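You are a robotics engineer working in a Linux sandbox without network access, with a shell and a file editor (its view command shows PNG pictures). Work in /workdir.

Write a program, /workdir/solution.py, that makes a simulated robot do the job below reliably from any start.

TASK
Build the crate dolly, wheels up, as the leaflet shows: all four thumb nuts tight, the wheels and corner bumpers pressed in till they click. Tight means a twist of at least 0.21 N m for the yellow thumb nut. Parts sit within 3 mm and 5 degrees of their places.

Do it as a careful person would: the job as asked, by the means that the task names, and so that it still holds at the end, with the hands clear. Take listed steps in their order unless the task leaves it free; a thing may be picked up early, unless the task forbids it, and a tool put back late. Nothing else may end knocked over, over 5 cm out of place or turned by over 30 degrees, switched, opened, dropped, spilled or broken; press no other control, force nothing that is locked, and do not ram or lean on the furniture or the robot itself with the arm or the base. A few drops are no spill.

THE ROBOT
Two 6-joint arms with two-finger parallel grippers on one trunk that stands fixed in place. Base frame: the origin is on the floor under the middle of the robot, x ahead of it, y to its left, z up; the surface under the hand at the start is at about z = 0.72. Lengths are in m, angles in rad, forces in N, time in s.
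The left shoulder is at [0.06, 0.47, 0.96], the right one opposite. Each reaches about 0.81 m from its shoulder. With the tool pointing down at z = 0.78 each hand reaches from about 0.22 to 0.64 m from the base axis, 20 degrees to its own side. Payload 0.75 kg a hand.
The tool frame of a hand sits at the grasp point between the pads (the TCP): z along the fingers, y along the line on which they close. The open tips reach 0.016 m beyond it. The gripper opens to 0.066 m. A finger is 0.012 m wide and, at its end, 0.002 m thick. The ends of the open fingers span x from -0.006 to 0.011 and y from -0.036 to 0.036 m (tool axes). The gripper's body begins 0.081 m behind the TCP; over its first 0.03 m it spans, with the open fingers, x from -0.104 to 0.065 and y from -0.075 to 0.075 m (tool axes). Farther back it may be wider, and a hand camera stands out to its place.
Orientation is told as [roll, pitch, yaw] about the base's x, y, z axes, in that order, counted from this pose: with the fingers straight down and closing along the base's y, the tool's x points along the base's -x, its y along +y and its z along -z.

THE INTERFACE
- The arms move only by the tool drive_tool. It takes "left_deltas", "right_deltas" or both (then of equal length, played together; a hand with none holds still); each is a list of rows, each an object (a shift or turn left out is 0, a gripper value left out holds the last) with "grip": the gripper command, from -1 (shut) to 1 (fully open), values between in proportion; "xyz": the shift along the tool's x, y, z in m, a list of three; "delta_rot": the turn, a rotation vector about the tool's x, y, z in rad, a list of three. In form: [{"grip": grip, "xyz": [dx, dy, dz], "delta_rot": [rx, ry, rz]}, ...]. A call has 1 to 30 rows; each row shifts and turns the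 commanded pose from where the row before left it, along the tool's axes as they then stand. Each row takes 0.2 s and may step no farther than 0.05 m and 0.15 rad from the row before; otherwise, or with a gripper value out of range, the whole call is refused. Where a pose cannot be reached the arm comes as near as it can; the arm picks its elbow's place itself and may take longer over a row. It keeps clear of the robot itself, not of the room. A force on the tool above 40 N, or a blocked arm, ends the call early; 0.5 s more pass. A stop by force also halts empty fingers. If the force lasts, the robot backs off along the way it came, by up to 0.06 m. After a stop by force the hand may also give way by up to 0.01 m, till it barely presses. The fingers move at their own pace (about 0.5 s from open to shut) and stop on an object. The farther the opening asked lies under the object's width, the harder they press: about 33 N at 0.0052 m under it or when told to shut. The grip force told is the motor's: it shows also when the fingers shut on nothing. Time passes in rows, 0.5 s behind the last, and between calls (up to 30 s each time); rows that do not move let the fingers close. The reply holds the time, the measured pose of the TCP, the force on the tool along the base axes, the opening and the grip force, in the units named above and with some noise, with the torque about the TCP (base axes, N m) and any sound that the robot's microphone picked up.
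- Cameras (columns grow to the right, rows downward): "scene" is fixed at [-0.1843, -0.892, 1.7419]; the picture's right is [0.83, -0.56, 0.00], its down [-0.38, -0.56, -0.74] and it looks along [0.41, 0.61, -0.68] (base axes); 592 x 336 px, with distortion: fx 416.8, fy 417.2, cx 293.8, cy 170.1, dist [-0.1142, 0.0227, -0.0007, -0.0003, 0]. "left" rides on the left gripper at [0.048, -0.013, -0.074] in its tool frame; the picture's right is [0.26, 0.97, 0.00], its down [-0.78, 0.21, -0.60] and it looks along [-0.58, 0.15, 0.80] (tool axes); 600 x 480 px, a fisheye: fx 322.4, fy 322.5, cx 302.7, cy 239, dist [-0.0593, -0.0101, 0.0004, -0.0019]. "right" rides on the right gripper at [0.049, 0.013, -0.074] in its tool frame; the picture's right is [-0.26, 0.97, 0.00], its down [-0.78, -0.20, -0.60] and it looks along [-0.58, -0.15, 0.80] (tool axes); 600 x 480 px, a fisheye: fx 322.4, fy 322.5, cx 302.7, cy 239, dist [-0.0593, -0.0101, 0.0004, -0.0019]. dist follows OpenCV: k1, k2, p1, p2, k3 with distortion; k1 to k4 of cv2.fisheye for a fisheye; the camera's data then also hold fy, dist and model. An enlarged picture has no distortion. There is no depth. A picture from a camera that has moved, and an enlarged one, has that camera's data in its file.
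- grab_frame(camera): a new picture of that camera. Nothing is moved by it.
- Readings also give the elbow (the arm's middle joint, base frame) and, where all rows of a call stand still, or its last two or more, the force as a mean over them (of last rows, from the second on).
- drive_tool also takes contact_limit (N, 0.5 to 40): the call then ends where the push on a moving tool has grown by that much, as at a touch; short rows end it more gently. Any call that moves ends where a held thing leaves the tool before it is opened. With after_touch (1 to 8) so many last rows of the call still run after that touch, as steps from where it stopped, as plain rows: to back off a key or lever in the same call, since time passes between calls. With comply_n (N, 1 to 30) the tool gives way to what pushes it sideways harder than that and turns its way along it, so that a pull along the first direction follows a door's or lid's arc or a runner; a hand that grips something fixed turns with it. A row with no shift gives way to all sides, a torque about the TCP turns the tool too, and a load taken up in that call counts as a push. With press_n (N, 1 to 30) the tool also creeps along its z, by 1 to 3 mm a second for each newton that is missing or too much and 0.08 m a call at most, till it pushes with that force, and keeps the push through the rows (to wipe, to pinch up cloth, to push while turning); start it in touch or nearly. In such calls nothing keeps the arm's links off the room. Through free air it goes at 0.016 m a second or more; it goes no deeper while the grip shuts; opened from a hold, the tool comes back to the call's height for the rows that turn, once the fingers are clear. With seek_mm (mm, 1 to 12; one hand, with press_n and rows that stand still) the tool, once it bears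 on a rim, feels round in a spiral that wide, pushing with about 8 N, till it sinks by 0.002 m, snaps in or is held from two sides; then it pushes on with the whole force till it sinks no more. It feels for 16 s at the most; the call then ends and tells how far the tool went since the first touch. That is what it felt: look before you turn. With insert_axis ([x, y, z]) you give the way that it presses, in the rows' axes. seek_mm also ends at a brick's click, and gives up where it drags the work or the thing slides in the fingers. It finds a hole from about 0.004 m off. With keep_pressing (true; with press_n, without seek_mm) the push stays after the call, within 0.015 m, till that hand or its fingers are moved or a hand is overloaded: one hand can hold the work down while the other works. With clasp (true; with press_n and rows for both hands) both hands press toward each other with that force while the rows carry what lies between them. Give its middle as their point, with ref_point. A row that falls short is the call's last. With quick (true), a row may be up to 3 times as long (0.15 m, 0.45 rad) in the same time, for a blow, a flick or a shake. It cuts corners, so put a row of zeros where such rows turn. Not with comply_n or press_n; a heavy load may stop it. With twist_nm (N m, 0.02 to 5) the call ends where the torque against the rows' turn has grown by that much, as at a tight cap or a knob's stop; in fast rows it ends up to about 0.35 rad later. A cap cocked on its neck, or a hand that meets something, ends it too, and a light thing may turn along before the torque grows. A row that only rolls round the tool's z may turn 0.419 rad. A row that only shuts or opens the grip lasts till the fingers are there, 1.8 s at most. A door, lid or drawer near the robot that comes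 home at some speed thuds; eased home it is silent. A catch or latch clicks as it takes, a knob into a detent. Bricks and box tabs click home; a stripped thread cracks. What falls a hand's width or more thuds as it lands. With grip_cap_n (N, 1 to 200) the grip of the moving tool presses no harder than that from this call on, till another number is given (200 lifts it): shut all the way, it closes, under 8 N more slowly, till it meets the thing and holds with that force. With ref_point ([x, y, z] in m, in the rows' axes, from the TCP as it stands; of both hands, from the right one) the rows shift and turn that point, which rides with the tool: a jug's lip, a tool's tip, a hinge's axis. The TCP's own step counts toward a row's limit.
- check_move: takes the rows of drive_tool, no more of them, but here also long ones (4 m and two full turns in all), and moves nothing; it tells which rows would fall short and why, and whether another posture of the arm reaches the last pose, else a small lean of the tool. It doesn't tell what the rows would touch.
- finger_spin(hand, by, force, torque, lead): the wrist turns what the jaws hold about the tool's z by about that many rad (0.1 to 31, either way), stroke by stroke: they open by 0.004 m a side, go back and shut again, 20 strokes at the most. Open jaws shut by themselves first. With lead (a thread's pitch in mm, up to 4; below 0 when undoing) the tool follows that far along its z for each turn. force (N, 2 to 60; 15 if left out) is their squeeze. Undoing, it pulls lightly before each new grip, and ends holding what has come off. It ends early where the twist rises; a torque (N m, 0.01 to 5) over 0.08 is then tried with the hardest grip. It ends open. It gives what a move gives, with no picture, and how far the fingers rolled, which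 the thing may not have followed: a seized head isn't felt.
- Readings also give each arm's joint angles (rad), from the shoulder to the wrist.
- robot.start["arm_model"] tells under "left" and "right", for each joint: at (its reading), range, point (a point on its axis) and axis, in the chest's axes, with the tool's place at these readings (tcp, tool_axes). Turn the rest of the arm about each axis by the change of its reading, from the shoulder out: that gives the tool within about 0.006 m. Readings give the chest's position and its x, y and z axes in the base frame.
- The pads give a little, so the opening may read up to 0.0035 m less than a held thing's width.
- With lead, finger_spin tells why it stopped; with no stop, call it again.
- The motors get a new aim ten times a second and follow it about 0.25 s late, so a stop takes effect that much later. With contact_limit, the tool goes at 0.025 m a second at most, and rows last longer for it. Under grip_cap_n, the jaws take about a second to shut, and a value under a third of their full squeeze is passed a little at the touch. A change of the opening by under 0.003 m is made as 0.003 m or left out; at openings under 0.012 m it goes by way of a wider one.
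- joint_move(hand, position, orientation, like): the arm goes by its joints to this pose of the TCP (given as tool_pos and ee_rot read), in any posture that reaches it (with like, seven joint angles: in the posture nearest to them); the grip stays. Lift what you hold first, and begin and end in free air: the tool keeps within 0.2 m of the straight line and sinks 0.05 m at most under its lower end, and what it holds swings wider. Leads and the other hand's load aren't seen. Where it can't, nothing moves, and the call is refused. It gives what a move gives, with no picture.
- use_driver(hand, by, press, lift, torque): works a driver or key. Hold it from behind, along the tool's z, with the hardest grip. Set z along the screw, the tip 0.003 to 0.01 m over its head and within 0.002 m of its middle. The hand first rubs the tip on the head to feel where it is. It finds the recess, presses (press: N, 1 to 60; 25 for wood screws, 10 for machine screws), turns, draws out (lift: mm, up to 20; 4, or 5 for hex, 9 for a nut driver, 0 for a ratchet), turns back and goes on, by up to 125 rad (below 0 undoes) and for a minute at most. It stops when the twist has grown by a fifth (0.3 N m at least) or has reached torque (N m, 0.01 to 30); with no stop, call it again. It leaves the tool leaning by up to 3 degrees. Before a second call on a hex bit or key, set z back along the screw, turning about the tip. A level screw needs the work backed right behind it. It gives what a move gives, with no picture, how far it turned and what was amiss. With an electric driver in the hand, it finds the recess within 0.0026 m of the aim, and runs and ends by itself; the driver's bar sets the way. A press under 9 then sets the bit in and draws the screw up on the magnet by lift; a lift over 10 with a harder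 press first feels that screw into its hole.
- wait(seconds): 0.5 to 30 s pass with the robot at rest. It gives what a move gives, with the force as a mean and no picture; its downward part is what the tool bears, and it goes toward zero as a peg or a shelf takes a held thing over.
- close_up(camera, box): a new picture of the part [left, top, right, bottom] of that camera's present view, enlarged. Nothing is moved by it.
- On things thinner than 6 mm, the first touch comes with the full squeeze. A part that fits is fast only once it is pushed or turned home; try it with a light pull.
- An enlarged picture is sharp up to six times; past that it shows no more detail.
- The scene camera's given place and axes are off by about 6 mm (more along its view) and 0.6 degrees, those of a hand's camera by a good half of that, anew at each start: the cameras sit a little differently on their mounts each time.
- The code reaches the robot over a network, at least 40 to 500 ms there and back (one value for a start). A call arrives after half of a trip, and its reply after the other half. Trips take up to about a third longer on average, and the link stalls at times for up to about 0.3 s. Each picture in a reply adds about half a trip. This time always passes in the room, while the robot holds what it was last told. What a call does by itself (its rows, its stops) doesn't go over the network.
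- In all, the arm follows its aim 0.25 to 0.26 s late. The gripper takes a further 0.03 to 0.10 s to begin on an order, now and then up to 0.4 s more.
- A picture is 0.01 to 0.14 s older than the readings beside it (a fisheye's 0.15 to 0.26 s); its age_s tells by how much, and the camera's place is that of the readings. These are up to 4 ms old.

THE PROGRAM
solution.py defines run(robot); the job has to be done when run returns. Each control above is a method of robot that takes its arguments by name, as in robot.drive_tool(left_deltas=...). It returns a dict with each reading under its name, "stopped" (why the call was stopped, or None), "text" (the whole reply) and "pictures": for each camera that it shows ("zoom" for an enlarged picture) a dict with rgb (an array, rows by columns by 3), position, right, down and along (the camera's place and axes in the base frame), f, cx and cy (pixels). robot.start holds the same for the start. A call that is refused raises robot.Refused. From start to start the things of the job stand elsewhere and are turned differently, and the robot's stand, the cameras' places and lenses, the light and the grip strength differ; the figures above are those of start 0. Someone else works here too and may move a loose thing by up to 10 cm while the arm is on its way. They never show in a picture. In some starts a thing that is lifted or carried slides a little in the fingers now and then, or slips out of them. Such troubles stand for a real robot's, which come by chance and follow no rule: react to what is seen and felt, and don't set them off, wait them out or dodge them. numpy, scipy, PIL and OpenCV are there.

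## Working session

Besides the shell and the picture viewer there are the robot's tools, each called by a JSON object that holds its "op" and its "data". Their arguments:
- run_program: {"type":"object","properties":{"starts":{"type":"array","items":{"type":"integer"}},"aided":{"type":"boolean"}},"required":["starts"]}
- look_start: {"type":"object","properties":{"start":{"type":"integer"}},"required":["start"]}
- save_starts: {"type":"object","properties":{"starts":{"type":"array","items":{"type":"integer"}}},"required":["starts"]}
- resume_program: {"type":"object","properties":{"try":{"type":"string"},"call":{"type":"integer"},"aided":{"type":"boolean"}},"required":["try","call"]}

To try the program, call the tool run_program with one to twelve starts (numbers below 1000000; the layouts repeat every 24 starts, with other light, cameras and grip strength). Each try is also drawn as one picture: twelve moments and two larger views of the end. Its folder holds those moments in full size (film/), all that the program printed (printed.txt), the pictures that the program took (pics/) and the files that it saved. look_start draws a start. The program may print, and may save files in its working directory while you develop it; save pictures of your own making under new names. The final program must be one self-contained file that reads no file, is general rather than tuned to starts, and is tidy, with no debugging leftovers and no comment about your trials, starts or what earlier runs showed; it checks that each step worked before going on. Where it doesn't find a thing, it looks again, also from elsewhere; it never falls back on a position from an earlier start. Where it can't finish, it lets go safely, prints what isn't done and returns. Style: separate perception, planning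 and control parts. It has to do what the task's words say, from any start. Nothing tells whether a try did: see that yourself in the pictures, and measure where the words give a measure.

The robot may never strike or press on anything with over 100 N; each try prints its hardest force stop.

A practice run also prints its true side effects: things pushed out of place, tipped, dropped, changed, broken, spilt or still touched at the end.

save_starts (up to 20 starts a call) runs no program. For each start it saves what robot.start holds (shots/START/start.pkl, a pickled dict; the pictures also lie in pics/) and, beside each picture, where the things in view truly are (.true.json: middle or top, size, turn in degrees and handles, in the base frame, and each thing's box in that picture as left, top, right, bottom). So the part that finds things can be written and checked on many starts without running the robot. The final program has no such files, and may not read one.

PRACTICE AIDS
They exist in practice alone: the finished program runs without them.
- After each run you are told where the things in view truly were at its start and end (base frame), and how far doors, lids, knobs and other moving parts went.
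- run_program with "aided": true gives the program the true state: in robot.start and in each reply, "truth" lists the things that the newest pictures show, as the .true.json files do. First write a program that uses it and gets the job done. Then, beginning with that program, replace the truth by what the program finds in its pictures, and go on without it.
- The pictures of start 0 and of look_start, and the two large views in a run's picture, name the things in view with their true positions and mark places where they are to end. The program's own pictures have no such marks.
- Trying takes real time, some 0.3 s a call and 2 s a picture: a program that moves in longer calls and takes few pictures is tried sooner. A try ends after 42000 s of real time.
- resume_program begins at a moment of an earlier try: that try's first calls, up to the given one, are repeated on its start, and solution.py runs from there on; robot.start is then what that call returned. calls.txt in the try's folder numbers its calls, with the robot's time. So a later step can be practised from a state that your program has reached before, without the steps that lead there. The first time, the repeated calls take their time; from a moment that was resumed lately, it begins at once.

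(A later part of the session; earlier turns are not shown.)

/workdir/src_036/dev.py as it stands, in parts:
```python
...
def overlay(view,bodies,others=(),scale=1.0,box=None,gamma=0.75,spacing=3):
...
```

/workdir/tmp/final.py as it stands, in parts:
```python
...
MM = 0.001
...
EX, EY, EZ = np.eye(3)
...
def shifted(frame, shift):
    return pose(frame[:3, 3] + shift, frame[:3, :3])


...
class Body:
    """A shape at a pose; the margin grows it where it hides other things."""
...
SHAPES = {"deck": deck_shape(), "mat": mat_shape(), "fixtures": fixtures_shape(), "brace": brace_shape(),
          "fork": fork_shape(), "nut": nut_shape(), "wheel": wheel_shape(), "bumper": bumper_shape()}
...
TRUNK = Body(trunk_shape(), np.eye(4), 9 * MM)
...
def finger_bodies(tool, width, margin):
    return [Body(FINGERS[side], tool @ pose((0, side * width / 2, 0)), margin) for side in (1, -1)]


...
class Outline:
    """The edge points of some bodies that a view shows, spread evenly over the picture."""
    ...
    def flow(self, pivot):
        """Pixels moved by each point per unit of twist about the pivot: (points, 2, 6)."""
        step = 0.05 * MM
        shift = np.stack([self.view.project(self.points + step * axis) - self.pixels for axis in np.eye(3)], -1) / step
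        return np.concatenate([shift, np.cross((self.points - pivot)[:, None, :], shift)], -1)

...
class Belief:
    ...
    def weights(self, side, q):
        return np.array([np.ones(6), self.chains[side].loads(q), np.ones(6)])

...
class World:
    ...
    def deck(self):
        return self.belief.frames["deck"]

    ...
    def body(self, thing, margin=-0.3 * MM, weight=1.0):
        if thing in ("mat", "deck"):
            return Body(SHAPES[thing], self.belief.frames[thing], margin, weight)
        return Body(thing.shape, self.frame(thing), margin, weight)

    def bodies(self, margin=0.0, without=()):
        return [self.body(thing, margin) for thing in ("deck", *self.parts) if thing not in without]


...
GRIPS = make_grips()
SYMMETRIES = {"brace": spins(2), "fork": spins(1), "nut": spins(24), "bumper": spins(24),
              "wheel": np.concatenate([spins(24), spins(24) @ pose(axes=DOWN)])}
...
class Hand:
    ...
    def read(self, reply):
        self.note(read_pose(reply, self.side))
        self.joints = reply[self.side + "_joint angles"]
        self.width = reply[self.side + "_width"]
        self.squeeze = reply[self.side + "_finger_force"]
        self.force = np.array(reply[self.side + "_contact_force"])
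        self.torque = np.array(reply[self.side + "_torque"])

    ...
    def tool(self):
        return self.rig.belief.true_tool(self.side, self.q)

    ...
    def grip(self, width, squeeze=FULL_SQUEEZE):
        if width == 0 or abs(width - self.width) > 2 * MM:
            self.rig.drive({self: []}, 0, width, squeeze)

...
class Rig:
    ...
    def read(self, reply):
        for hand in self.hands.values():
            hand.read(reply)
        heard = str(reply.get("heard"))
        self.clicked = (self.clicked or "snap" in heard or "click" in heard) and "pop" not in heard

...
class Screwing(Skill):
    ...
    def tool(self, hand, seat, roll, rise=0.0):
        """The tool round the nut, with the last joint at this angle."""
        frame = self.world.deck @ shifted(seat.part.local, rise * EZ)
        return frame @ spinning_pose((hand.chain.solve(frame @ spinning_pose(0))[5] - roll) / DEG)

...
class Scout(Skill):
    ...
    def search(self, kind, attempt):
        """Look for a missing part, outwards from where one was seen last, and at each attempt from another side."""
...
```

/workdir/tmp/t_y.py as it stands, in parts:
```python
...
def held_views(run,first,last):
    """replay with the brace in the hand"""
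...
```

```bash
cd /workdir; head -5 runs/037_start144/x.txt; grep -n "STEP\|TROUBLE\|SEARCH" runs/037_start144/x.txt | head -20; awk '/STEP carry right brace/{f=1} f{print; n++} n>120{exit}' runs/037_start144/x.txt | cut -c1-170
```

```text
3 go left 17 [305.  500.  955.7] lean 0 q [ 1.2 -3.  22.4  0.1 12.1  1.1] miss [-0.5  0.2 -1.  -5.  -2.   0. ]
4 go right 6 [ 442.8 -178.5  892.9] lean 0 q [ 6.5  5.1 14.1  0.  12.3  3.2] miss [ 1.   1.4  0.1  1.6 -4.7  1.3]
5 calibrate right 0.90 [ 2.9 -2.2 -1.2 -1.2 -3.4 -0.2]
5   anchor deck 0.59 581 [-8.5  4.9 -1.  -5.8 -3.5 22.7] 
5   anchor mat 0.55 127 [-0.1 -0.7  0.2  0.7 -3.1 -1.3] 
101:36 STEP carry right brace [-133.2 -172.2    7.6] grip 5 cost 1.9 to near
133:64 STEP carry right brace [-133.1  172.4    8. ] grip 9 cost 3.2 to far
210:141 TROUBLE the far brace does not go on 
214:145 SEARCH brace 0
323:198 SEARCH brace 1
413:246 SEARCH brace 2
501:292 SEARCH brace 3
594:338 STEP carry left nut [-193.9  164.3   -7. ] grip 7 cost 0.3 to ('mat', array([ 60., 385.,   0.]))
611:355 STEP Shift(station=(-0.05, 0.011), pitch=8)
634:385 STEP None
636:385 STEP None
725:421 SEARCH brace 0
819:466 SEARCH brace 1
902:512 SEARCH brace 2
998:560 SEARCH brace 3
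1097:611 STEP Shift(station=(-0.05, 0.022), pitch=8)
1120:639 STEP None
1122:639 STEP Shift(station=(-0.05, 0.0), pitch=8)
1146:665 STEP None
1236:701 SEARCH brace 0
36 STEP carry right brace [-133.2 -172.2    7.6] grip 5 cost 1.9 to near
38 go left 13 [305.  500.  955.7] lean 0 q [ 1.  -2.9 22.3  0.3 11.8  1.1] miss [-0.5  1.4  0.8 -0.1  5.7  4.4]
39 go right 13 [ 303.5 -219.8  795.7] lean 2 q [ 8.1  3.3 21.2 -0.4  6.8 -7.7] miss [ 0.8  0.7 -0.4  2.  -3.5 -0.1]
40   anchor deck 0.60 334 [ 1.8  2.6  0.2  4.9 -3.9  1.8] 
40   anchor mat 0.79 147 [-0.4 -0.7 -0.3 -2.3  1.3 -1.3] 
40   refit brace 0.72 259 [-1.5 -0.2  2.7  3.   5.8 -0.7]
42   anchor deck 0.66 261 [ 0.1  0.8 -0.6  0.6  0.5  1.6] 
42   anchor mat 0.82 115 [-0.3 -0.7 -0.4 -2.1  2.  -1.2] 
42   refit brace 0.68 276 [-0.   0.5 -0.2  1.5  0.4  0.8]
48   at grip [ 0.4  0.3  0.5  0.8 -1.1 -5.1]
49   gripped 39.50 32.80
51 go right 12 [410.7 -47.6 804. ] lean 0 q [ 8.7  8.8 10.5 -0.1 12.2 -7.3] miss [ 2.7  3.1  4.8 11.8 -9.7 -5. ]
53   anchor deck 0.68 463 [ 0.8  1.4  1.2 -1.4 -3.3 -3.3] 
53   anchor mat 0.75 107 [ 0.  -0.3 -0.5 -0.3  1.  -4. ] 
53   refit brace 0.61 258 [ 0.1 -0.5  0.8  0.3 -8.8 -1.8]
55   anchor deck 0.60 591 [-0.1  1.2 -0.2 -0.7  0.2 -1.1] 
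55   anchor mat 0.70 103 [ 0.1 -0.3 -0.5 -0.3  1.1 -3.6] 
55   refit brace 0.60 261 [ 0.   0.2  0.   0.  -9.3 -0.7]
56   lined up [-0.3 -0.2  0.2  4.6  4.4  1.8]
57   lower 20.50 lag 0.44 [-3.6 -2.5  0.9]
58   lower 12.67 lag 0.89 [-3.8 -2.8  1. ]
59   lower 4.83 lag 1.97 [-3.4 -3.3  2.9]
60   lower -3.00 lag 5.42 [-7.7 -7.8  9. ]
61   anchor deck 0.66 655 [-0.1  0.9  0.2  0.3 -0.3 -1.8] 
61   anchor mat 0.71 64 [-0.9  0.5 -0.6 -0.2  1.  -4.4] 
61   refit brace 0.76 234 [  0.   -0.2  -0.4 -10.9   0.8   1.2]
61   down [1.5 1.5 7.7] [-7.7 -7.8  9. ]
64   anchor deck 0.57 1058 [ 0.9  0.5  0.9 -3.1  4.1 -1.3] 
64   anchor mat 0.72 107 [ 0.1 -0.1 -0.5  0.2  0.  -2.4] 
64   refit brace 0.85 238 [ 0.1 -1.8  0.3  9.4 -6.3  0.8]
64   verify brace near [ 1.8  0.3 11.4]
64 CHECKPOINT t=121 cpu=23
64 STEP carry right brace [-133.1  172.4    8. ] grip 9 cost 3.2 to far
66 go right 9 [301.5 117.4 799.1] lean 31 q [11.2  8.9 11.4  3.   6.3 -6.9] miss [ 1.5 -2.1 -3.6 -6.   3.  -3.9]
68   anchor deck 0.63 395 [-1.6  3.   0.3 -1.1 -2.7 -2.5] 
68   anchor mat 0.76 112 [-0.4  0.3  0.   0.6  1.7  1. ] 
68   refit brace 0.63 194 [-1.3  0.2  2.6 -0.2  1.5  0.5]
70   anchor deck 0.61 292 [ 0.3  1.9  0.8  1.7 -2.1 -5.2] 
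70   anchor mat 0.77 91 [-0.3 -0.1 -0.1 -0.2  2.5 -1.9] 
70   refit brace 0.44 221 [ 0.1  0.6  1.1 12.6 -0.7 -2.5]
74   at grip [-1.2  0.2 -0.2  1.  -0.1  3.5]
75   gripped 39.50 32.80
77 go right 13 [543.7 -53.2 807.4] lean 31 q [  5.7  10.5   8.    5.1  10.6 -12.2] miss [ 0.7  3.4  5.3 10.8 -9.6 -0.6]
80   anchor deck 0.64 438 [ 0.   1.3 -0.9 -3.2 -7.2 -6.9] doubt 2
80   refit brace 0.58 192 [ -0.2  -1.8  -0.1 -15.    2.8   3.4]
82   anchor deck 0.76 489 [-0.2  2.2 -0.9 -5.   2.4  8.3] 
82   refit brace 0.62 194 [-0.   0.   0.  -0.   0.6  0.2]
83   lined up [-0.2  0.4 -0.4  1.2  2.9  1. ]
84   lower 20.50 lag 6.47 [-11.7  -8.1   3.1]
85   anchor deck 0.79 489 [-0.1  0.6 -0.2 -1.   0.9  0.5] 
85   refit brace 0.59 190 [ 0.   0.  -0.  -3.7  0.7 -0.4]
85   down [ 4.2 26.8 12.1] [-11.7  -8.1   3.1]
85   MISS 0 offset [0. 0. 0.] drift [-0. -0. -0.] landing [ 3.2  2.7 26.8]
87   anchor deck 0.74 520 [-0.1  0.8 -0.1 -1.7  1.   0.6] 
87   refit brace 0.57 198 [ 0.  -0.  -0.2 -7.9  3.4 -0.7]
93   lined up [-0.4 -1.  -1.7 -2.   6.3 -4.8]
94   lower 20.50 lag 6.36 [3.6 1.7 3.9]
95   anchor deck 0.77 476 [-0.3  1.  -0.3 -0.9  0.7  0.1] 
95   refit brace 0.57 186 [  0.1  -0.1  -0.3 -14.6   4.8  -1.5]
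95   down [ 2.4 26.7  5.3] [3.6 1.7 3.9]
95   MISS 1 offset [-0.5  0.5  0. ] drift [1.3 1.1 0. ] landing [ 0.9  2.2 26.7]
97   anchor deck 0.77 497 [ 0.1  0.1  0.  -1.5  0.3 -0.3] 
97   refit brace 0.56 186 [ 0.  -0.  -0.1 -2.4  0.7 -0.7]
100   lined up [-0.2  0.  -0.8 -1.4 -1.2  0.1]
101   lower 20.50 lag 6.26 [-0.7 -1.   3.3]
102   anchor deck 0.80 472 [-0.3  0.6 -0.3 -0.8 -0.5  0.5] 
102   refit brace 0.54 191 [  0.    0.   -0.2 -10.    3.1  -0.6]
102   down [ 2.4 26.9 10.7] [-0.7 -1.   3.3]
102   MISS 2 offset [ 0.1 -1.   0. ] drift [1.5 1.5 0. ] landing [ 2.3  0.6 26.9]
104   anchor deck 0.78 489 [-0.2  1.4 -0.1 -2.2  2.  -1.1] 
104   refit brace 0.56 186 [-0.  -0.1 -0.  -3.2  0.9 -0.2]
110   lined up [ 0.5  0.3  1.3  2.2  0.  -1.8]
111   lower 20.50 lag 6.19 [-14.2  -9.    5.3]
112   anchor deck 0.77 471 [ 0.   0.6 -0.   0.  -0.8 -0.4] 
112   refit brace 0.55 179 [-0.1  0.1 -0.1 -3.  -1.2  0.3]
112   down [ 1.9 26.7  7.5] [-14.2  -9.    5.3]
112   MISS 3 offset [0.7 1.  0. ] drift [1.5 1.5 0. ] landing [ 1.6  1.  26.7]
114   anchor deck 0.74 507 [-0.1  0.3 -0.2 -1.3  1.  -0.1] 
114   refit brace 0.57 180 [ 0.  -0.1 -0.  -1.9  1.9 -0.7]
117   lined up [-0.4  0.4  0.4  1.9  1.5  2.8]
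118   lower 20.50 lag 5.83 [-12.4  -9.5   5.1]
119   anchor deck 0.76 498 [-0.3  0.5 -0.2 -0.5  0.   0.5] 
119   refit brace 0.55 185 [ 0.1 -0.  -0.  -4.1  3.  -0.9]
119   down [ 0.5 26.7  8.2] [-12.4  -9.5   5.1]
119   MISS 4 offset [-1.4 -0.2  0. ] drift [1.5 1.5 0. ] landing [-0.2  0.4 26.7]
121   anchor deck 0.69 444 [ 0.2  0.2  0.3 -1.  -1.3  0.9] 
121   refit brace 0.56 184 [ 0.  -0.1  0.  -1.1  8.8 -0.6]
124   lined up [-0.   0.4  1.5  2.7 -0.2  1.1]
125   lower 20.50 lag 5.95 [-6.3 -4.1  6.7]
126   anchor deck 0.78 481 [-0.   0.2 -0.5 -0.1  0.3  0.3] 
126   refit brace 0.56 177 [-0.  -0.  -0.2 -8.5 -3.1 -0.2]
126   down [ 1.5 26.8 10.1] [-6.3 -4.1  6.7]
126   MISS 5 offset [ 1.3 -0.8  0. ] drift [1.5 1.5 0. ] landing [ 1.4  0.3 26.8]
128   anchor deck 0.75 504 [-0.3  0.2  0.3 -0.7 -0.  -0.6] 
128   refit brace 0.53 176 [ 0.   0.   0.   0.1 -1.7 -0.3]
129   lined up [ 0.4 -0.  -0.3 -2.9  2.9 -4.4]
130   lower 20.50 lag 5.86 [-14.9  -9.8   5.2]
131   anchor deck 0.76 484 [-0.2  0.5 -0.4 -0.5 -0.1  0.1] 
131   refit brace 0.58 168 [ 0.  -0.  -0.2 -6.6 -3.  -0.9]
131   down [ 3.3 26.7  8.5] [-14.9  -9.8   5.2]
131   MISS 6 offset [-0.4  1.7  0. ] drift [1.5 1.5 0. ] landing [ 0.3  3.3 26.7]
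133   anchor deck 0.77 484 [ 0.2 -0.1  0.1 -0.6  0.5 -0.4] 
133   refit brace 0.56 175 [-0.  -0.  -0.  -3.2  1.5  0.2]
139   lined up [ 0.5  0.2  0.   0.  -0.7 -2.7]
140   lower 20.50 lag 6.01 [-14.   -9.9   4.7]
141   anchor deck 0.77 491 [-0.4  0.2 -0.3  0.2 -0.2  1.2] 
141   refit brace 0.54 182 [ 0.   0.  -0.  -2.7  1.7 -0.6]
141   down [ 1.3 26.8  6.2] [-14.   -9.9   4.7]
141   MISS 7 offset [-0.9 -1.6  0. ] drift [1.5 1.5 0. ] landing [ 0.9 -1.  26.8]
141 TROUBLE the far brace does not go on 
141 CHECKPOINT t=209 cpu=31
142 go right 6 [544.1  -8.3 786.6] lean 36 q [  6.2  11.9   6.1   5.7  10.1 -12. ] miss [ 0.7 -1.7 -1.5  3.3 -2.8 -2.1]
145 CHECKPOINT t=218 cpu=32
145 SEARCH brace 0
146 go right 22 [ 305.  -500.   955.7] lean 0 q [-1.2 -3.  22.3 -0.1 12.1 -1.4] miss [-0.7 -1.5 -2.3 -1.8  4.5 -4.3]
147 go left 19 [496.4  59.9 855.6] lean 20 q [-8.2  7.7 11.   2.1  9.4 -5.3] miss [ 0.5  0.  -0.5  0.5 -1.9 -4.2]
148   anchor deck 0.55 840 [ -1.6  -6.8  -1.1   5.2 -16.7  -2.1] doubt 4
148   anchor mat 0.56 45 [-1.5  0.4 -2.2 -0.   7.7  5.2] 
148   refit fork 0.45 145 [0.4 1.5 0.6 7.8 4.1 6.9]
149 go left 4 [502.4 102.9 865.4] lean 10 q [-7.4  7.9 10.2  1.1 11.6 -4.1] miss [-0.6  0.7  0.8 -4.9  2.2 -2.3]
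150   anchor deck 0.50 721 [-1.7 -1.9 -0.2 -0.2  3.1  1.8] 
```

```bash
cd /workdir; sed -n 1,110p src/p1b_kit.py; grep -n "brace" src/p7_room.py
```

```text
from p0_base import *
from p1_shape import *
from p2_kin import *
from functools import cache
# ======================================================================
# The kit and the hand: shapes and sizes
# ======================================================================

TABLE_TOP = 0.720
MAT_THICKNESS, DECK_THICKNESS, SLAB = 6 * MM, 16 * MM, 10 * MM
MAT_TOP = TABLE_TOP + MAT_THICKNESS
ROW, STUD, PIN = 66 * MM, 72 * MM, 135 * MM
PEG_X, PEG_Y = 112 * MM, 187 * MM
DECK_HALF = np.array([125, 200]) * MM
STUD_HEIGHT, PEG_HEIGHT = 26 * MM, 12.8 * MM
BRACE_HALF = np.array([19.9, 155]) * MM
BRACE_THICKNESS, PLATE_THICKNESS = 8 * MM, 3 * MM
WHEEL_RADIUS, AXLE_REACH, AXLE_HEIGHT = 25 * MM, 19 * MM, 33.5 * MM
NUT_HEIGHT, BUMPER_HEIGHT = 16 * MM, 21 * MM
TIP = 15.7 * MM
TIP_MIDDLE = 5 * MM
PADS = np.array([TIP_MIDDLE, 0, 9 * MM])
FULL_WIDTH = 66 * MM
TRUNK_FRONT, TRUNK_TOP = 0.177, 0.842
CORNERS = [(sx, sy) for sx in (1, -1) for sy in (1, -1)]
Z_TO_X = np.array([[0.0, 0, 1], [1, 0, 0], [0, 1, 0]])


def millimetres(values):
    return np.array(values, float) * MM


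def deck_shape():
    """Origin in the middle of the face that carries the studs; y along the rows."""
    shape = Shape("blue", step=1.5 * MM)
    shape.loft([rounded_rectangle(*(DECK_HALF - inset), 16 * MM - inset, z)
                for inset, z in ((0, -SLAB), (0, -0.8 * MM), (0.8 * MM, 0))], ())
    on_corner = (np.abs(shape.edges[:, :2]) > DECK_HALF - 16 * MM).all(1)
    shape.edges = shape.edges[on_corner | (shape.edges[:, 2] > -0.99 * SLAB)]
    for half in DECK_HALF - 16 * MM * np.eye(2):
        lips = Shape("blue", step=1.5 * MM)
        lips.box(np.r_[-half, -DECK_THICKNESS], np.r_[half, -SLAB])
        shape.edges = np.vstack([shape.edges, lips.edges[lips.edges[:, 2] < -1.01 * SLAB]])
        shape.solids += lips.solids
    shape.colour, shape.weight = None, 0.12
    for x in (-28, 0, 28):
        shape.box(millimetres((x - 0.6, -180, 0)), millimetres((x + 0.6, 180, 4)))
    shape.step, shape.weight = 0.7 * MM, 2.0
    for sx, sy in CORNERS:
        for x, y, radius, height, chamfer in ((ROW, STUD, 3.8 * MM, STUD_HEIGHT, 0.7 * MM),
                                              (ROW, PIN, 3.75 * MM, 12.4 * MM, 1.05 * MM),
                                              (PEG_X, PEG_Y, 5.7 * MM, PEG_HEIGHT, 1.2 * MM)):
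            shape.lathe([(radius, 0), (radius, height - chamfer), (radius - chamfer, height)],
                        (2,), pose((sx * x, sy * y, 0)))
    return shape


def fixtures_shape():
    """The blocks for the braces and the chocks for the wheels, from the middle of the mat's top."""
    shape = Shape("dark", weight=0.5)
    for middle, half, height in FIXTURES:
        shape.box(np.r_[middle - half, 0], np.r_[middle + half, height])
    return shape


def mat_shape():
    shape = fixtures_shape()
    shape.step, shape.weight = 2 * MM, 0.6
    shape.box(np.r_[-MAT_HALF, -MAT_THICKNESS], np.r_[MAT_HALF, 0])
    return shape


def brace_shape():
    """Origin in the middle of the underside; y along it."""
    shape = Shape()
    shape.box(np.r_[-BRACE_HALF, 0], np.r_[BRACE_HALF, BRACE_THICKNESS])
    shape.edges[:, 17] += 1.5 * (np.abs(shape.edges[:, 1]) > 154.9 * MM)
    shape.colour, shape.weight = "dark", 3.0
    for y in (-PIN, -STUD, STUD, PIN):
        shape.mark(4.2 * MM, pose((0, y, BRACE_THICKNESS)))
    return shape


def fork_shape():
    """Origin under the hole between the cheeks; the tail points along -y."""
    shape = Shape()
    for y in (0, STUD - PIN):
        shape.mark(4.7 * MM, pose((0, y, PLATE_THICKNESS)))
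    shape.colour = "brass"
    shape.box(millimetres((-16.3, -76.8, 0)), millimetres((16.3, 19.6, 3)))
    half = millimetres([(19.6, 3), (13.2, 30.5), (11.8, 42), (6.2, 42), (4.2, 39.5), (4.2, 30.5)])
    for x in millimetres((-16.3, 13.5)):
        shape.prism([*half, *(half[::-1] * (-1, 1))], 0, 2.8 * MM, pose((x, 0, 0), Z_TO_X), solid=False)
        for piece in (half[1:], half[1:] * (-1, 1), [*half[:2], *(half[:2] * (-1, 1))]):
            shape.solids.append(Solid([(x + t, y, z) for y, z in piece for t in (0, 2.8 * MM)]))
    return shape


def nut_shape():
    """Origin in the middle of the underside."""
    shape = Shape("yellow")
    shape.lathe(millimetres([(14.7, 6), (14.7, 15.4), (14.2, 16)]), (0,))
    shape.colour = None
    shape.mark(4.4 * MM, pose((0, 0, NUT_HEIGHT)))
    shape.mark(4.4 * MM, pose(axes=DOWN))
    shape.weight = 0.5
    shape.lathe(millimetres([(8, 0), (8, 6)]), (0,))
    return shape


136:        "brace": [grip_from_above(-90, pitch, (0, y, 4), 1.5, 39.8, cost)
161:    """Turns of the hand about the lower edge of a brace that leans on something, to come at it level."""
175:SYMMETRIES = {"brace": spins(2), "fork": spins(1), "nut": spins(24), "bumper": spins(24),
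178:                  brace=np.array([*spins(2), *edge_skews()]))
```

```bash
cd /workdir/tmp; sed -n 125,179p ../src/p7_room.py; cat > t_v.py <<'E'
from t_y import *
ims=[]
for n,job,v in held_views('037_start144',64,82):
    ims.append(overlay(v,[job.world.body('deck')],job.world.bodies(2.5*MM,without=('deck',))))
for n,job,v in held_views('037_start144',36,55):
    ims.append(overlay(v,[job.world.body('deck')],job.world.bodies(2.5*MM,without=('deck',))))
print([i.shape for i in ims])
ims=[cv2.resize(i,(800,640),interpolation=cv2.INTER_AREA) for i in ims]
cv2.imwrite('a.png',np.vstack([np.hstack(ims[:2]),np.hstack(ims[2:4])]))
E
python3 t_v.py
```

```text
def turning_grips(height, width, depth):
    """Grips for a round part that lies on its side or upside down."""
    return [Grip(tool_pose(0, side * pitch, (0, 0, height * MM), reach * MM), width * MM, 1.0)
            for side in (1, -1) for pitch, reach in ((45, 3), (90, 5), (135, depth))]


def make_grips():
    pitches = (0, 8, 16, 24, 31, 38, 45, -12, -24)
    upright = pose(axes=Z_TO_X.T)
    return {
        "brace": [grip_from_above(-90, pitch, (0, y, 4), 1.5, 39.8, cost)
                  for y, cost in ((0, 0.5), (23, 0)) for pitch in pitches[:5]],
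        "fork": [grip_from_above(yaw, pitch, (0, -3, 27), 20, 32.6, cost)
                 for yaw, cost in ((-90, 0), (90, 1)) for pitch in pitches],
        "nut": [grip_from_above(0, pitch, (0, 0, 11), lowest, 29.4, cost)
                for lowest, cost in ((3, 0), (7, 1.5)) for pitch in pitches] + turning_grips(11, 29.4, 0),
        "bumper": [grip_from_above(0, pitch, (0, 0, 12), lowest, 36, cost)
                   for lowest, cost in ((5, 0), (9, 1.5)) for pitch in pitches] + turning_grips(10.5, 36, 4),
        "wheel": [Grip(upright @ tool_pose(90, 0, (0, 0, reach * MM)), 20.2 * MM, cost)
                  for reach, cost in ((11, 0), (15, 1))]
                 + [Grip(tool_pose(0, pitch, depth=6 * MM), 2 * WHEEL_RADIUS, 0.5) for pitch in range(-85, 91, 5)],
    }


def spins(count):
    return np.array([pose(axes=about_z(2 * math.pi * k / count)) for k in range(count)])


def skews(middle):
    """Small turns of the hand about this point of a part, which the closing jaws then force on the part."""
    return [twisted(np.eye(4), np.array([0, 0, 0, 0, roll, yaw]) * DEG, middle)
            for roll in (-13, 0, 13) for yaw in (-18, 0, 18) if roll or yaw]


def edge_skews():
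    """Turns of the hand about the lower edge of a brace that leans on something, to come at it level."""
    turns = [twisted(np.eye(4), (0, 0, 0, 0, -side * roll * DEG, 0), millimetres((side * 19.9, 0, 4)))
             for side in (1, -1) for roll in (14, 28)]
    return [shifted(frame, rise * EZ) @ spin for frame in turns for rise in (1.5 * MM, 4 * MM) for spin in spins(2)]


def plain_grips(kind):
    """The tool's poses in the usual grips, all round the part."""
    turns = SYMMETRIES[kind][::2 if len(SYMMETRIES[kind]) > 2 else 1]
    return (turns[:, None] @ np.array([grip.tool for grip in GRIPS[kind] if grip.cost < 1])).reshape(-1, 4, 4)


CLUTTER = 45 * MM
GRIPS = make_grips()
SYMMETRIES = {"brace": spins(2), "fork": spins(1), "nut": spins(24), "bumper": spins(24),
              "wheel": np.concatenate([spins(24), spins(24) @ pose(axes=DOWN)])}
PICK_TURNS = dict(SYMMETRIES, fork=np.array([np.eye(4), *skews(millimetres((0, -3, 27)))]),
                  brace=np.array([*spins(2), *edge_skews()]))
PLAIN_GRIPS = {kind: plain_grips(kind) for kind in KINDS}
[(480, 600, 3), (480, 600, 3), (480, 600, 3), (480, 600, 3)]
```

View /workdir/tmp/a.png

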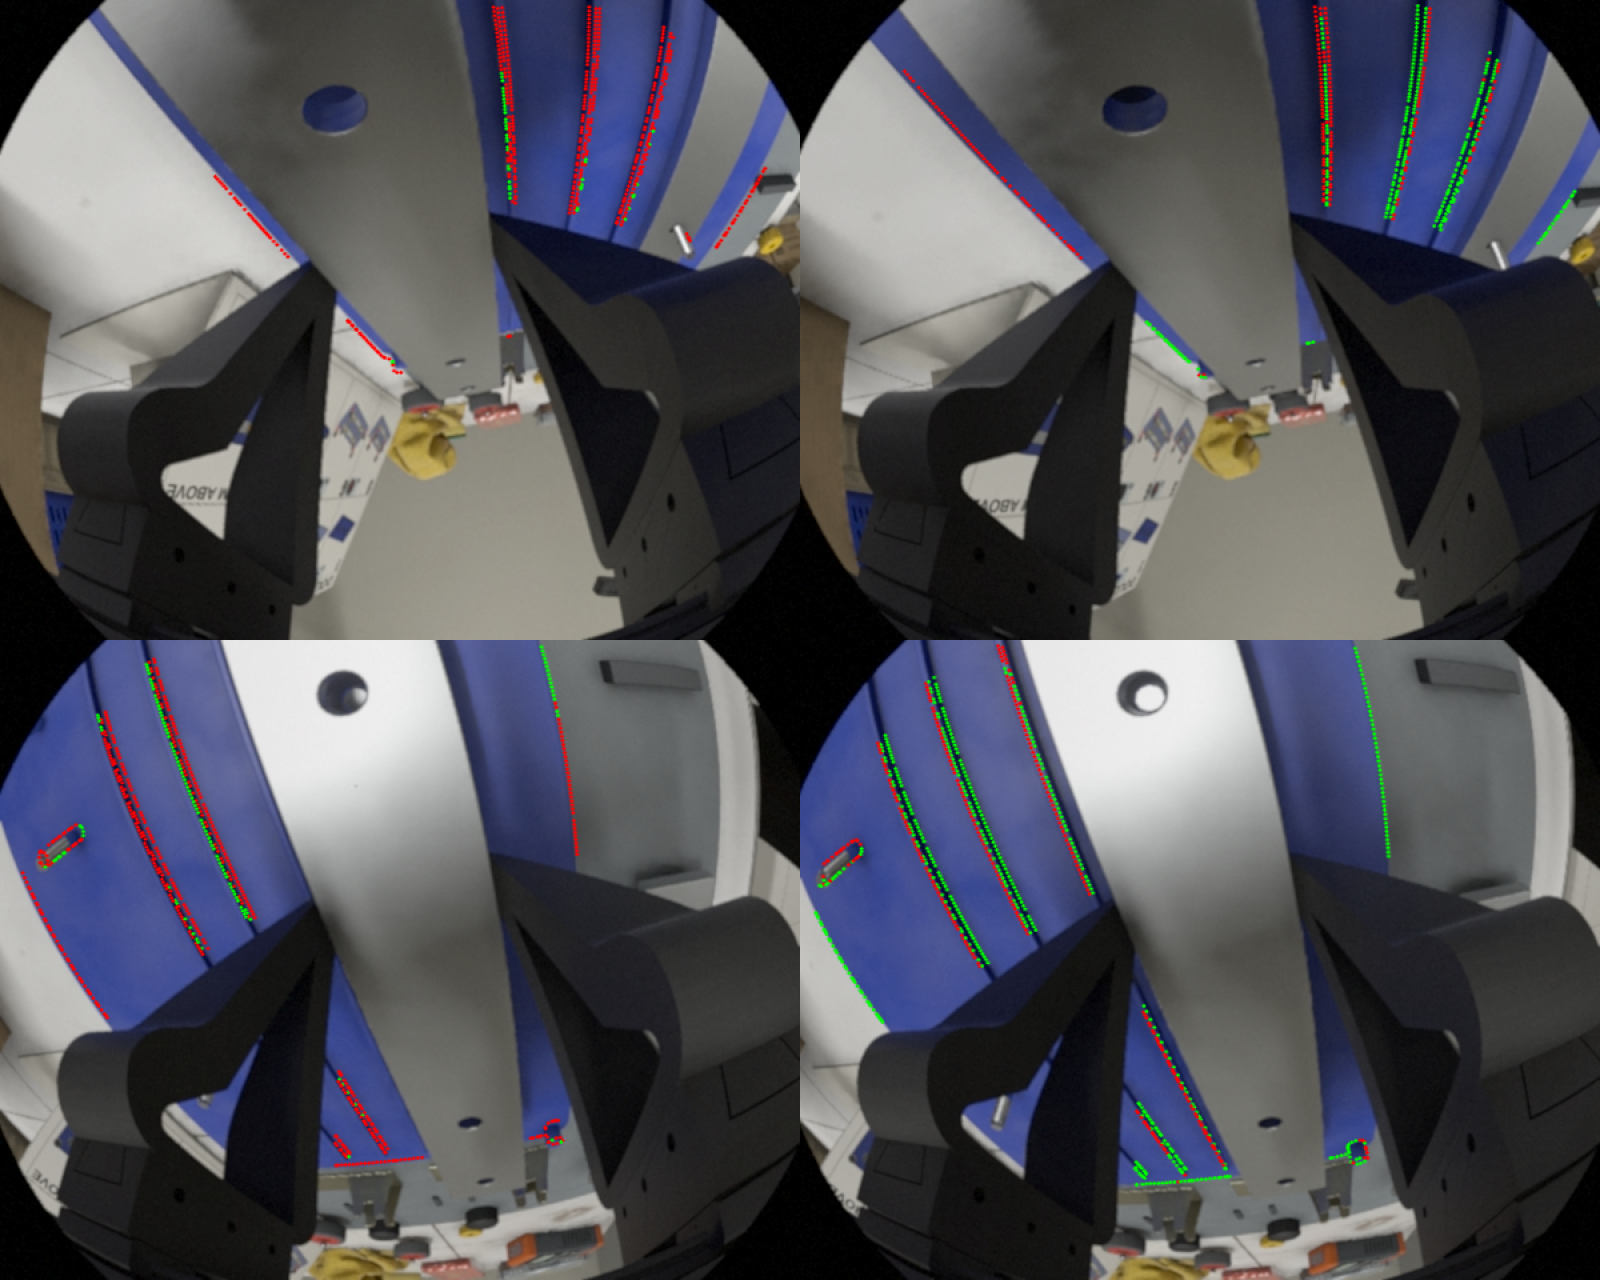

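```bash
cd /workdir/tmp; cat > t_br.py <<'E'
import sys,glob,re,collections
rows=[]
for pat in sys.argv[1:]:
  for d in sorted(glob.glob('/workdir/runs/%s_*'%pat)):
    try: L=open(d+'/x.txt').read().split('\n')
    except: continue
    cur=None
    for l in L:
        m=re.search(r'STEP carry (\w+) brace .* grip (\d+) cost \S+ to (near|far)',l)
        if 'STEP' in l or 'CHECKPOINT' in l: cur=None
        if m: cur=[d.split('/')[-1],m[1],int(m[2]),m[3],0,'']; rows.append(cur)
        if cur and '  MISS' in l: cur[4]+=1
        if cur and 'TROUBLE' in l: cur[5]=l
by=collections.defaultdict(list)
for r in rows: by[r[3],r[2]].append(r[4])
for k in sorted(by): print(k,len(by[k]),'mean %.2f'%(sum(by[k])/len(by[k])),sorted(by[k],reverse=True)[:16])
print('all',len(rows),sum(r[4] for r in rows)/len(rows))
for r in rows:
    if r[4]>=3 or r[5]: print(r)
E
python3 t_br.py 024 025 026 033 034 037; sed -n 150,309p ../src/p3_view.py
```

```text
('far', 2) 1 mean 0.00 [0]
('far', 3) 1 mean 0.00 [0]
('far', 5) 6 mean 1.33 [5, 2, 1, 0, 0, 0]
('far', 6) 22 mean 0.86 [8, 4, 4, 1, 1, 1, 0, 0, 0, 0, 0, 0, 0, 0, 0, 0]
('far', 7) 34 mean 0.56 [5, 2, 2, 1, 1, 1, 1, 1, 1, 1, 1, 1, 1, 0, 0, 0]
('far', 8) 4 mean 0.25 [1, 0, 0, 0]
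('far', 9) 17 mean 2.47 [8, 8, 7, 7, 3, 3, 2, 1, 1, 1, 1, 0, 0, 0, 0, 0]
('near', 5) 36 mean 0.47 [5, 3, 2, 1, 1, 1, 1, 1, 1, 1, 0, 0, 0, 0, 0, 0]
('near', 6) 29 mean 0.48 [5, 2, 2, 2, 1, 1, 1, 0, 0, 0, 0, 0, 0, 0, 0, 0]
('near', 7) 8 mean 0.38 [2, 1, 0, 0, 0, 0, 0, 0]
all 158 0.7784810126582279
['024_start94', 'right', 6, 'far', 4, '']
['025_start97', 'right', 7, 'far', 5, '']
['025_start97', 'right', 5, 'near', 3, '']
['025_start98', 'right', 9, 'far', 7, '166 TROUBLE the far brace does not go on ']
['026_start109', 'right', 6, 'far', 4, '']
['026_start112', 'left', 6, 'near', 0, '108 TROUBLE the deck is not where it was ']
['026_start112', 'left', 7, 'far', 0, '284 TROUBLE stopped in row 5 (left hand): the held thing left the tool; the commanded pose is now the measured one ']
['026_start112', 'left', 8, 'far', 1, '313 TROUBLE the deck is not where it was ']
['026_start115', 'right', 6, 'far', 0, '205 TROUBLE the fingers did not close on the brace ']
['026_start115', 'right', 5, 'far', 5, '']
['026_start117', 'right', 6, 'far', 8, '275 TROUBLE the far brace does not go on ']
['033_start121', 'right', 5, 'near', 5, '']
['033_start122', 'right', 9, 'far', 7, '']
['033_start123', 'left', 6, 'near', 5, '']
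['033_start124', 'left', 9, 'far', 8, '148 TROUBLE the far brace does not go on ']
['033_start124', 'left', 9, 'far', 3, '']
['033_start127', 'left', 6, 'far', 0, '150 TROUBLE the brace is no longer there ']
['034_start131', 'right', 9, 'far', 3, '']
['034_start134', 'left', 7, 'far', 0, '154 TROUBLE stopped in row 5 (left hand): the held thing left the tool; the commanded pose is now the measured one ']
['034_start138', 'left', 7, 'far', 0, '179 TROUBLE something is in the way of the hand ']
['034_start138', 'left', 8, 'far', 0, '188 TROUBLE something is in the way of the hand ']
['034_start138', 'left', 3, 'far', 0, '199 TROUBLE something is in the way of the hand ']
['034_start138', 'left', 2, 'far', 0, '201 TROUBLE the brace is no longer there ']
['034_start138', 'left', 6, 'far', 0, '223 TROUBLE the brace has slid too far in the hand ']
['037_start144', 'right', 9, 'far', 8, '141 TROUBLE the far brace does not go on ']
['037_start164', 'left', 9, 'far', 0, '87 TROUBLE the brace has slid too far in the hand ']
        return self.cached(("edges", blur), make)


class Outline:
    """The edge points of some bodies that a view shows, spread evenly over the picture."""

    def __init__(self, view, bodies, others=(), spacing=4.0):
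        self.view = view
        pieces = []
        for body in bodies:
            points, tangents, outward, colours, weights = body.shape.outline(carry(inverse(body.frame), view.eye))
            axes = body.frame[:3, :3].T
            pieces.append((carry(body.frame, points), tangents @ axes, outward @ axes, colours, weights * body.weight))
        points, tangents, outward, colours, weights = (np.concatenate(piece) for piece in zip(*pieces))
        pixels = view.project(points)
        keep = view.contains(pixels) & (np.abs((tangents * unit(points - view.eye)).sum(1)) < 0.968)
        keep = np.flatnonzero(keep)
        keep = keep[view.sees(points[keep], (*bodies, *others))]
        keep = keep[np.unique((pixels[keep] // spacing).astype(int) @ (1, 4096), return_index=True)[1]]
        self.points, self.pixels, self.colours, self.weights = points[keep], pixels[keep], colours[keep], weights[keep]
        along, out = (view.project(self.points + 0.1 * MM * way[keep]) - self.pixels for way in (tangents, outward))
        normals = unit(along)[:, ::-1] * (1, -1)
        self.normals = normals * np.where((normals * out).sum(1) < 0, -1, 1)[:, None]

    def __len__(self):
        return len(self.points)

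    def thin_out(self, count, random):
        """Keep so many points, the weighty ones rather, which then all count the same."""
        chances = np.cumsum(self.weights)
        keep = np.searchsorted(chances, (np.arange(count) + random.random()) / count * chances[-1])
        keep, repeats = np.unique(keep, return_counts=True)
        self.points, self.pixels, self.normals = self.points[keep], self.pixels[keep], self.normals[keep]
        self.colours, self.weights = self.colours[keep], repeats / count

    def flow(self, pivot):
        """Pixels moved by each point per unit of twist about the pivot: (points, 2, 6)."""
        step = 0.05 * MM
        shift = np.stack([self.view.project(self.points + step * axis) - self.pixels for axis in np.eye(3)], -1) / step
        return np.concatenate([shift, np.cross((self.points - pivot)[:, None, :], shift)], -1)

    def colour_steps(self, pixels, gap):
        """For a row of pixels for each point: how well the colours to both sides suit its edge."""
        factors = np.ones(pixels.shape[:2], np.float32)
        for index in np.unique(self.colours[self.colours > 0]):
            own = self.colours == index
            image, side = self.view.colour(COLOURS[index]), gap * self.normals[own, None, :]
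            step = self.view.sample(image, pixels[own] - side) - self.view.sample(image, pixels[own] + side)
            factors[own] = 1 - COLOUR_TRUST[index] * ramp(step, 0.6, 0.1)
        return factors

    def scores(self, shifts, blur):
        """How well the outline lies on edges, for each column of a table of shifts of its points."""
        maps, step = self.view.edge_maps(blur), max(1, blur // 4)
        pixels = self.pixels[:, None, :].astype(np.float32) + shifts
        columns = np.clip(pixels[..., 0] / step + 0.5, 0, maps.shape[2] - 1).astype(np.int32)
        rows = np.clip(pixels[..., 1] / step + 0.5, 0, maps.shape[1] - 1).astype(np.int32)
        bins = np.round(np.arctan2(self.normals[:, 1], self.normals[:, 0]) / math.pi * View.BINS).astype(int)
        near = maps[bins[:, None] % View.BINS, rows, columns] * self.colour_steps(pixels, 1.5 + 0.7 * blur)
        return self.weights @ near / (255 * self.weights.sum())

    def edges_found(self, reach):
        """Offsets and strengths of the picture's edges along each point's normal."""
        steps = np.arange(-reach - 2, reach + 3, dtype=float)
        across = self.pixels[:, None, :] + steps[None, :, None] * self.normals[:, None, :]
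        along = self.normals[:, None, ::-1] * (1, -1)
        left, middle, right = (self.view.sample(self.view.tone, across + k * along) for k in (-1.3, 0, 1.3))
        profile = (left + middle + right) / 3
        normal = np.sqrt(((profile[:, 2:] - profile[:, :-2]) ** 2).mean(2)) / 2
        sideways = np.sqrt(((right - left) ** 2).mean(2))[:, 2:-2] / 2.6
        before, here, after = normal[:, :-2], normal[:, 1:-1], normal[:, 2:]
        peak = (here >= before) & (here > after) & (sideways < 0.6 * here)
        offsets = steps[2:-2] + 0.5 * (before - after) / np.minimum(before - 2 * here + after, -1e-9)
        strengths = edge_strength(here) * self.colour_steps(across[:, 2:-2], 2.5)
        return np.where(peak, offsets, 0), np.where(peak, strengths, 0)


class Fit:
    """A fitted twist about a pivot, the share of the outline that bears it out, and what the edges tell."""

    def __init__(self, pivot, twist):
        self.pivot, self.twist = pivot, twist
        self.support, self.count = 0.0, 0
        self.information, self.evidence = np.zeros((6, 6)), np.zeros(6)

    @property
    def motion(self):
        return twisted(np.eye(4), self.twist, self.pivot)


def moved_bodies(bodies, motion):
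    return [Body(b.shape, motion @ b.frame, b.margin, b.weight) for b in bodies]


def search_motion(view, bodies, others, pivot, spread, keep=3):
    """Twists that bring the outlines roughly onto edges, best first: a shrinking random search."""
    random = np.random.default_rng(0)
    outline = Outline(view, bodies, others, spacing=5.0)
    if len(outline) < 5:
        return [np.zeros(6)]
    outline.thin_out(240, random)
    flow = (outline.flow(pivot) @ spread).astype(np.float32)
    gains, modes = np.linalg.eigh(np.einsum("n,nij,nik->jk", outline.weights, flow, flow))
    gains = np.sqrt(np.maximum(gains, 1e-9))

    def score(guesses, blur):
        shifts = (flow @ guesses.T.astype(np.float32)).transpose(0, 2, 1)
        return outline.scores(shifts, blur) - 0.004 * (guesses * guesses).sum(1)

    def distinct(guesses, scores, apart, count):
        scaled, chosen = guesses @ modes * gains, []
        while len(chosen) < count and scores.max() > -np.inf:
            chosen.append(scores.argmax())
            scores[np.linalg.norm(scaled - scaled[chosen[-1]], axis=1) < apart] = -np.inf
        return guesses[chosen]

    blurs = [b for b in (16, 8, 4) if b < 0.8 * gains.max()] + [2]
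    guesses = np.vstack([np.zeros(6), 1.2 * random.standard_normal((600 * len(blurs), 6))])
    for blur in blurs:
        guesses = distinct(guesses, score(guesses, blur), blur, 12)
        for size in (1.0, 0.7, 0.4):
            steps = random.standard_normal((len(guesses), 32, 6)) * np.minimum(size * blur / gains, 0.6)
            steps[:, 0] = 0
            near = guesses[:, None] + steps @ modes.T
            best = score(near.reshape(-1, 6), blur).reshape(len(guesses), -1).argmax(1)
            guesses = near[np.arange(len(guesses)), best]
    return list(distinct(guesses, score(guesses, 2), 3, keep) @ spread.T)


def refine_motion(view, bodies, others, pivot, spread, twist, widths=(4.0, 2.0, 1.0)):
    """Least squares on the nearest edges, with the spread as the prior."""
    prior = np.linalg.inv(spread @ spread.T)
    fit = Fit(pivot, twist)
    for width in widths:
        outline = Outline(view, moved_bodies(bodies, fit.motion), others)
        if len(outline) < 5:
            return Fit(pivot, twist)
        rates = np.einsum("ni,nij->nj", outline.normals, outline.flow(pivot + fit.twist[:3]))
        offsets, strengths = outline.edges_found(int(2.5 * width) + 1)
        rows, step = np.arange(len(rates)), np.zeros(6)
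        for scale in np.geomspace(width, max(0.5 * width, 0.7), 5):
            misses = offsets - (rates @ step)[:, None]
            weights = strengths / (1 + (misses / (1.5 * scale)) ** 2) ** 2
            best = weights.argmax(1)
            weight, miss = weights[rows, best] * outline.weights, misses[rows, best]
            weighted = rates * weight[:, None] / (1.5 * scale) ** 2
            fit.information = weighted.T @ rates
            step = step + np.linalg.solve(prior + fit.information, weighted.T @ miss - prior @ (fit.twist + step))
        fit.twist = np.r_[fit.twist[:3] + step[:3], turn_vector(turn(step[3:]) @ turn(fit.twist[3:]))]
        fit.evidence = (prior + fit.information) @ fit.twist
        fit.support, fit.count = float(weight.sum() / outline.weights.sum()), len(weight)
    return fit


def fit_bodies(view, bodies, pivot, spread, others=(), search=True):
    """The rigid motion of the bodies that lays their outlines on the edges in the view."""
    spread = np.diag(spread) if np.ndim(spread) == 1 else spread
    starts = [np.zeros(6), *(search_motion(view, bodies, others, pivot, spread) if search else [])]
    fits = [refine_motion(view, bodies, others, pivot, spread, twist) for twist in starts]
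    return max(fits, key=lambda fit: fit.support - 0.004 * np.square(np.linalg.solve(spread, fit.twist)).sum())
```

```bash
cd /workdir/tmp; cat > t_pk.py <<'E'
from t_y import *
n,job,v=list(held_views('037_start144',64,82))[-1]
W=job.world; part=v.hand.load
def sd(hand,seat,grip,shift,rise,turn):
    frame=W.deck@shifted(seat.local@SYMMETRIES['brace'][turn],shift+rise*EZ); tool=frame@grip.tool
    v.frame=tool@hand.mount; v.blockers=[*finger_bodies(tool,.04,2.5*MM),TRUNK]
    others=[Body(SHAPES['brace'],frame,2.5*MM)]
    o=Outline(v,[W.body('deck')],others); r=np.einsum('ni,nij->nj',o.normals,o.flow(tool[:3,3]))
    I=(r*o.weights[:,None]).T@r*.7/1.1
    return np.sqrt(np.diag(np.linalg.inv(I)))[1]*1000
shifts=[(0,0),(.5,0),(.75,0),(1,0),(1.2,0),(1,-20),(1,-40),(1,20),(0,-40)]
print(shifts)
for side,turn in (('right',0),('left',1),('right',1),('left',0)):
  hand=job.rig.hands[side]
  for seat in W.seats[:2]:
    for g in (0,3,5,6,7,9):
      if turn!=(side=='left') and g not in (0,5): continue
      print(side,turn,seat.name,g,*['  |'+' '.join('%.2f'%sd(hand,seat,GRIPS['brace'][g],np.array([-a*seat.local[0,3],b*MM*(1-2*turn),0]),rise,turn) for a,b in shifts) for rise in (.034,.045)])
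E
python3 t_pk.py
```

```text
[(0, 0), (0.5, 0), (0.75, 0), (1, 0), (1.2, 0), (1, -20), (1, -40), (1, 20), (0, -40)]
right 0 far 0   |0.38 0.21 0.25 0.20 0.17 0.41 1.58 0.07 0.58   |0.30 0.22 0.27 0.25 0.19 0.48 1.65 0.09 0.58
right 0 far 3   |2.40 1.56 2.41 0.26 0.13 1.14 0.21 0.08 0.53   |0.87 1.59 2.09 0.24 0.17 0.53 0.19 0.14 0.57
right 0 far 5   |0.22 0.07 0.07 0.07 0.06 0.19 0.34 0.06 1.48   |0.25 0.08 0.08 0.08 0.07 0.24 0.41 0.07 1.51
right 0 far 6   |0.25 0.07 0.07 0.06 0.07 0.17 1.11 0.06 1.66   |0.25 0.08 0.09 0.08 0.08 0.22 0.50 0.08 1.54
right 0 far 7   |0.26 0.07 0.07 0.07 0.08 0.17 1.69 0.06 2.16   |0.29 0.10 0.10 0.08 0.09 0.19 1.74 0.08 0.71
right 0 far 9   |2.72 0.07 0.07 0.07 0.10 2.16 0.71 0.07 0.62   |2.61 0.10 0.10 0.09 0.14 0.64 0.33 0.08 0.60
right 0 near 0   |1.93 0.15 0.16 0.20 0.26 0.41 1.58 0.07 0.21   |1.81 0.28 0.18 0.25 0.29 0.48 1.65 0.09 0.21
right 0 near 3   |0.39 0.22 0.12 0.26 2.38 1.14 0.21 0.08 0.24   |0.36 0.42 0.15 0.24 2.12 0.53 0.19 0.14 0.29
right 0 near 5   |2.17 0.10 0.07 0.07 0.07 0.19 0.34 0.06 1.77   |1.95 0.14 0.08 0.08 0.08 0.24 0.41 0.07 1.70
right 0 near 6   |2.12 0.11 0.08 0.06 0.07 0.17 1.11 0.06 0.60   |2.17 0.28 0.09 0.08 0.09 0.22 0.50 0.08 0.30
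right 0 near 7   |2.56 0.11 0.08 0.07 0.07 0.17 1.69 0.06 0.29   |2.40 1.98 0.10 0.08 0.10 0.19 1.74 0.08 0.28
right 0 near 9   |0.60 0.34 0.09 0.07 0.07 2.16 0.71 0.07 0.33   |1.85 0.66 0.13 0.09 0.10 0.64 0.33 0.08 1.42
left 1 far 0   |0.27 0.19 0.24 0.19 0.16 0.30 1.43 0.07 0.47   |0.25 0.21 0.26 0.23 0.18 0.34 0.49 0.08 0.53
left 1 far 3   |0.85 1.55 0.37 0.17 0.11 0.70 0.20 0.06 0.51   |0.71 1.61 0.33 0.20 0.12 0.36 0.18 0.08 0.53
left 1 far 5   |0.22 0.07 0.07 0.07 0.06 0.18 0.27 0.06 1.32   |0.24 0.09 0.08 0.08 0.08 0.22 0.32 0.08 0.50
left 1 far 6   |0.22 0.07 0.07 0.06 0.06 0.16 0.32 0.07 1.60   |0.25 0.09 0.08 0.08 0.08 0.19 0.34 0.08 0.63
left 1 far 7   |0.24 0.06 0.06 0.06 0.06 0.16 1.94 0.07 0.66   |0.25 0.08 0.08 0.08 0.08 0.18 0.99 0.08 0.61
left 1 far 9   |0.38 0.07 0.07 0.06 0.11 0.29 0.40 0.07 0.59   |0.34 0.09 0.08 0.08 0.14 0.15 0.28 0.08 0.55
left 1 near 0   |1.72 0.13 0.15 0.19 0.23 0.30 1.43 0.07 0.20   |1.74 0.27 0.18 0.23 0.31 0.34 0.49 0.08 0.21
left 1 near 3   |0.33 0.12 0.10 0.17 0.34 0.70 0.20 0.06 0.25   |0.35 0.46 0.12 0.20 0.30 0.36 0.18 0.08 0.28
left 1 near 5   |1.90 0.08 0.06 0.07 0.07 0.18 0.27 0.06 1.57   |1.91 0.12 0.08 0.08 0.08 0.22 0.32 0.08 0.40
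left 1 near 6   |2.21 0.09 0.06 0.06 0.06 0.16 0.32 0.07 0.32   |2.02 0.17 0.08 0.08 0.08 0.19 0.34 0.08 0.29
left 1 near 7   |2.24 0.11 0.07 0.06 0.07 0.16 1.94 0.07 0.28   |2.45 1.82 0.08 0.08 0.08 0.18 0.99 0.08 0.29
left 1 near 9   |0.44 0.38 0.11 0.06 0.07 0.29 0.40 0.07 0.34   |1.57 0.55 0.14 0.08 0.08 0.15 0.28 0.08 0.94
right 1 far 0   |1.90 0.15 0.16 0.20 0.26 0.41 1.58 0.07 0.21   |1.80 0.28 0.18 0.25 0.29 0.47 1.65 0.09 0.21
right 1 far 5   |2.15 0.10 0.07 0.07 0.07 0.19 0.34 0.06 1.74   |1.94 0.14 0.08 0.08 0.08 0.24 0.40 0.07 1.71
right 1 near 0   |0.36 0.21 0.25 0.20 0.16 0.41 1.58 0.07 0.58   |0.29 0.22 0.27 0.25 0.19 0.47 1.65 0.09 0.58
right 1 near 5   |0.21 0.07 0.07 0.07 0.06 0.19 0.34 0.06 1.45   |0.24 0.08 0.08 0.08 0.07 0.24 0.40 0.07 1.51
left 0 far 0   |1.71 0.13 0.15 0.19 0.23 0.30 1.43 0.07 0.20   |1.74 0.27 0.18 0.23 0.31 0.34 0.49 0.08 0.21
left 0 far 5   |1.90 0.08 0.06 0.07 0.07 0.18 0.27 0.06 1.58   |1.92 0.12 0.08 0.08 0.08 0.22 0.32 0.08 0.40
left 0 near 0   |0.27 0.19 0.24 0.19 0.16 0.30 1.43 0.07 0.47   |0.25 0.21 0.26 0.23 0.18 0.34 0.49 0.08 0.53
left 0 near 5   |0.22 0.07 0.07 0.07 0.06 0.18 0.27 0.06 1.34   |0.24 0.09 0.08 0.08 0.08 0.22 0.32 0.08 0.50
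```

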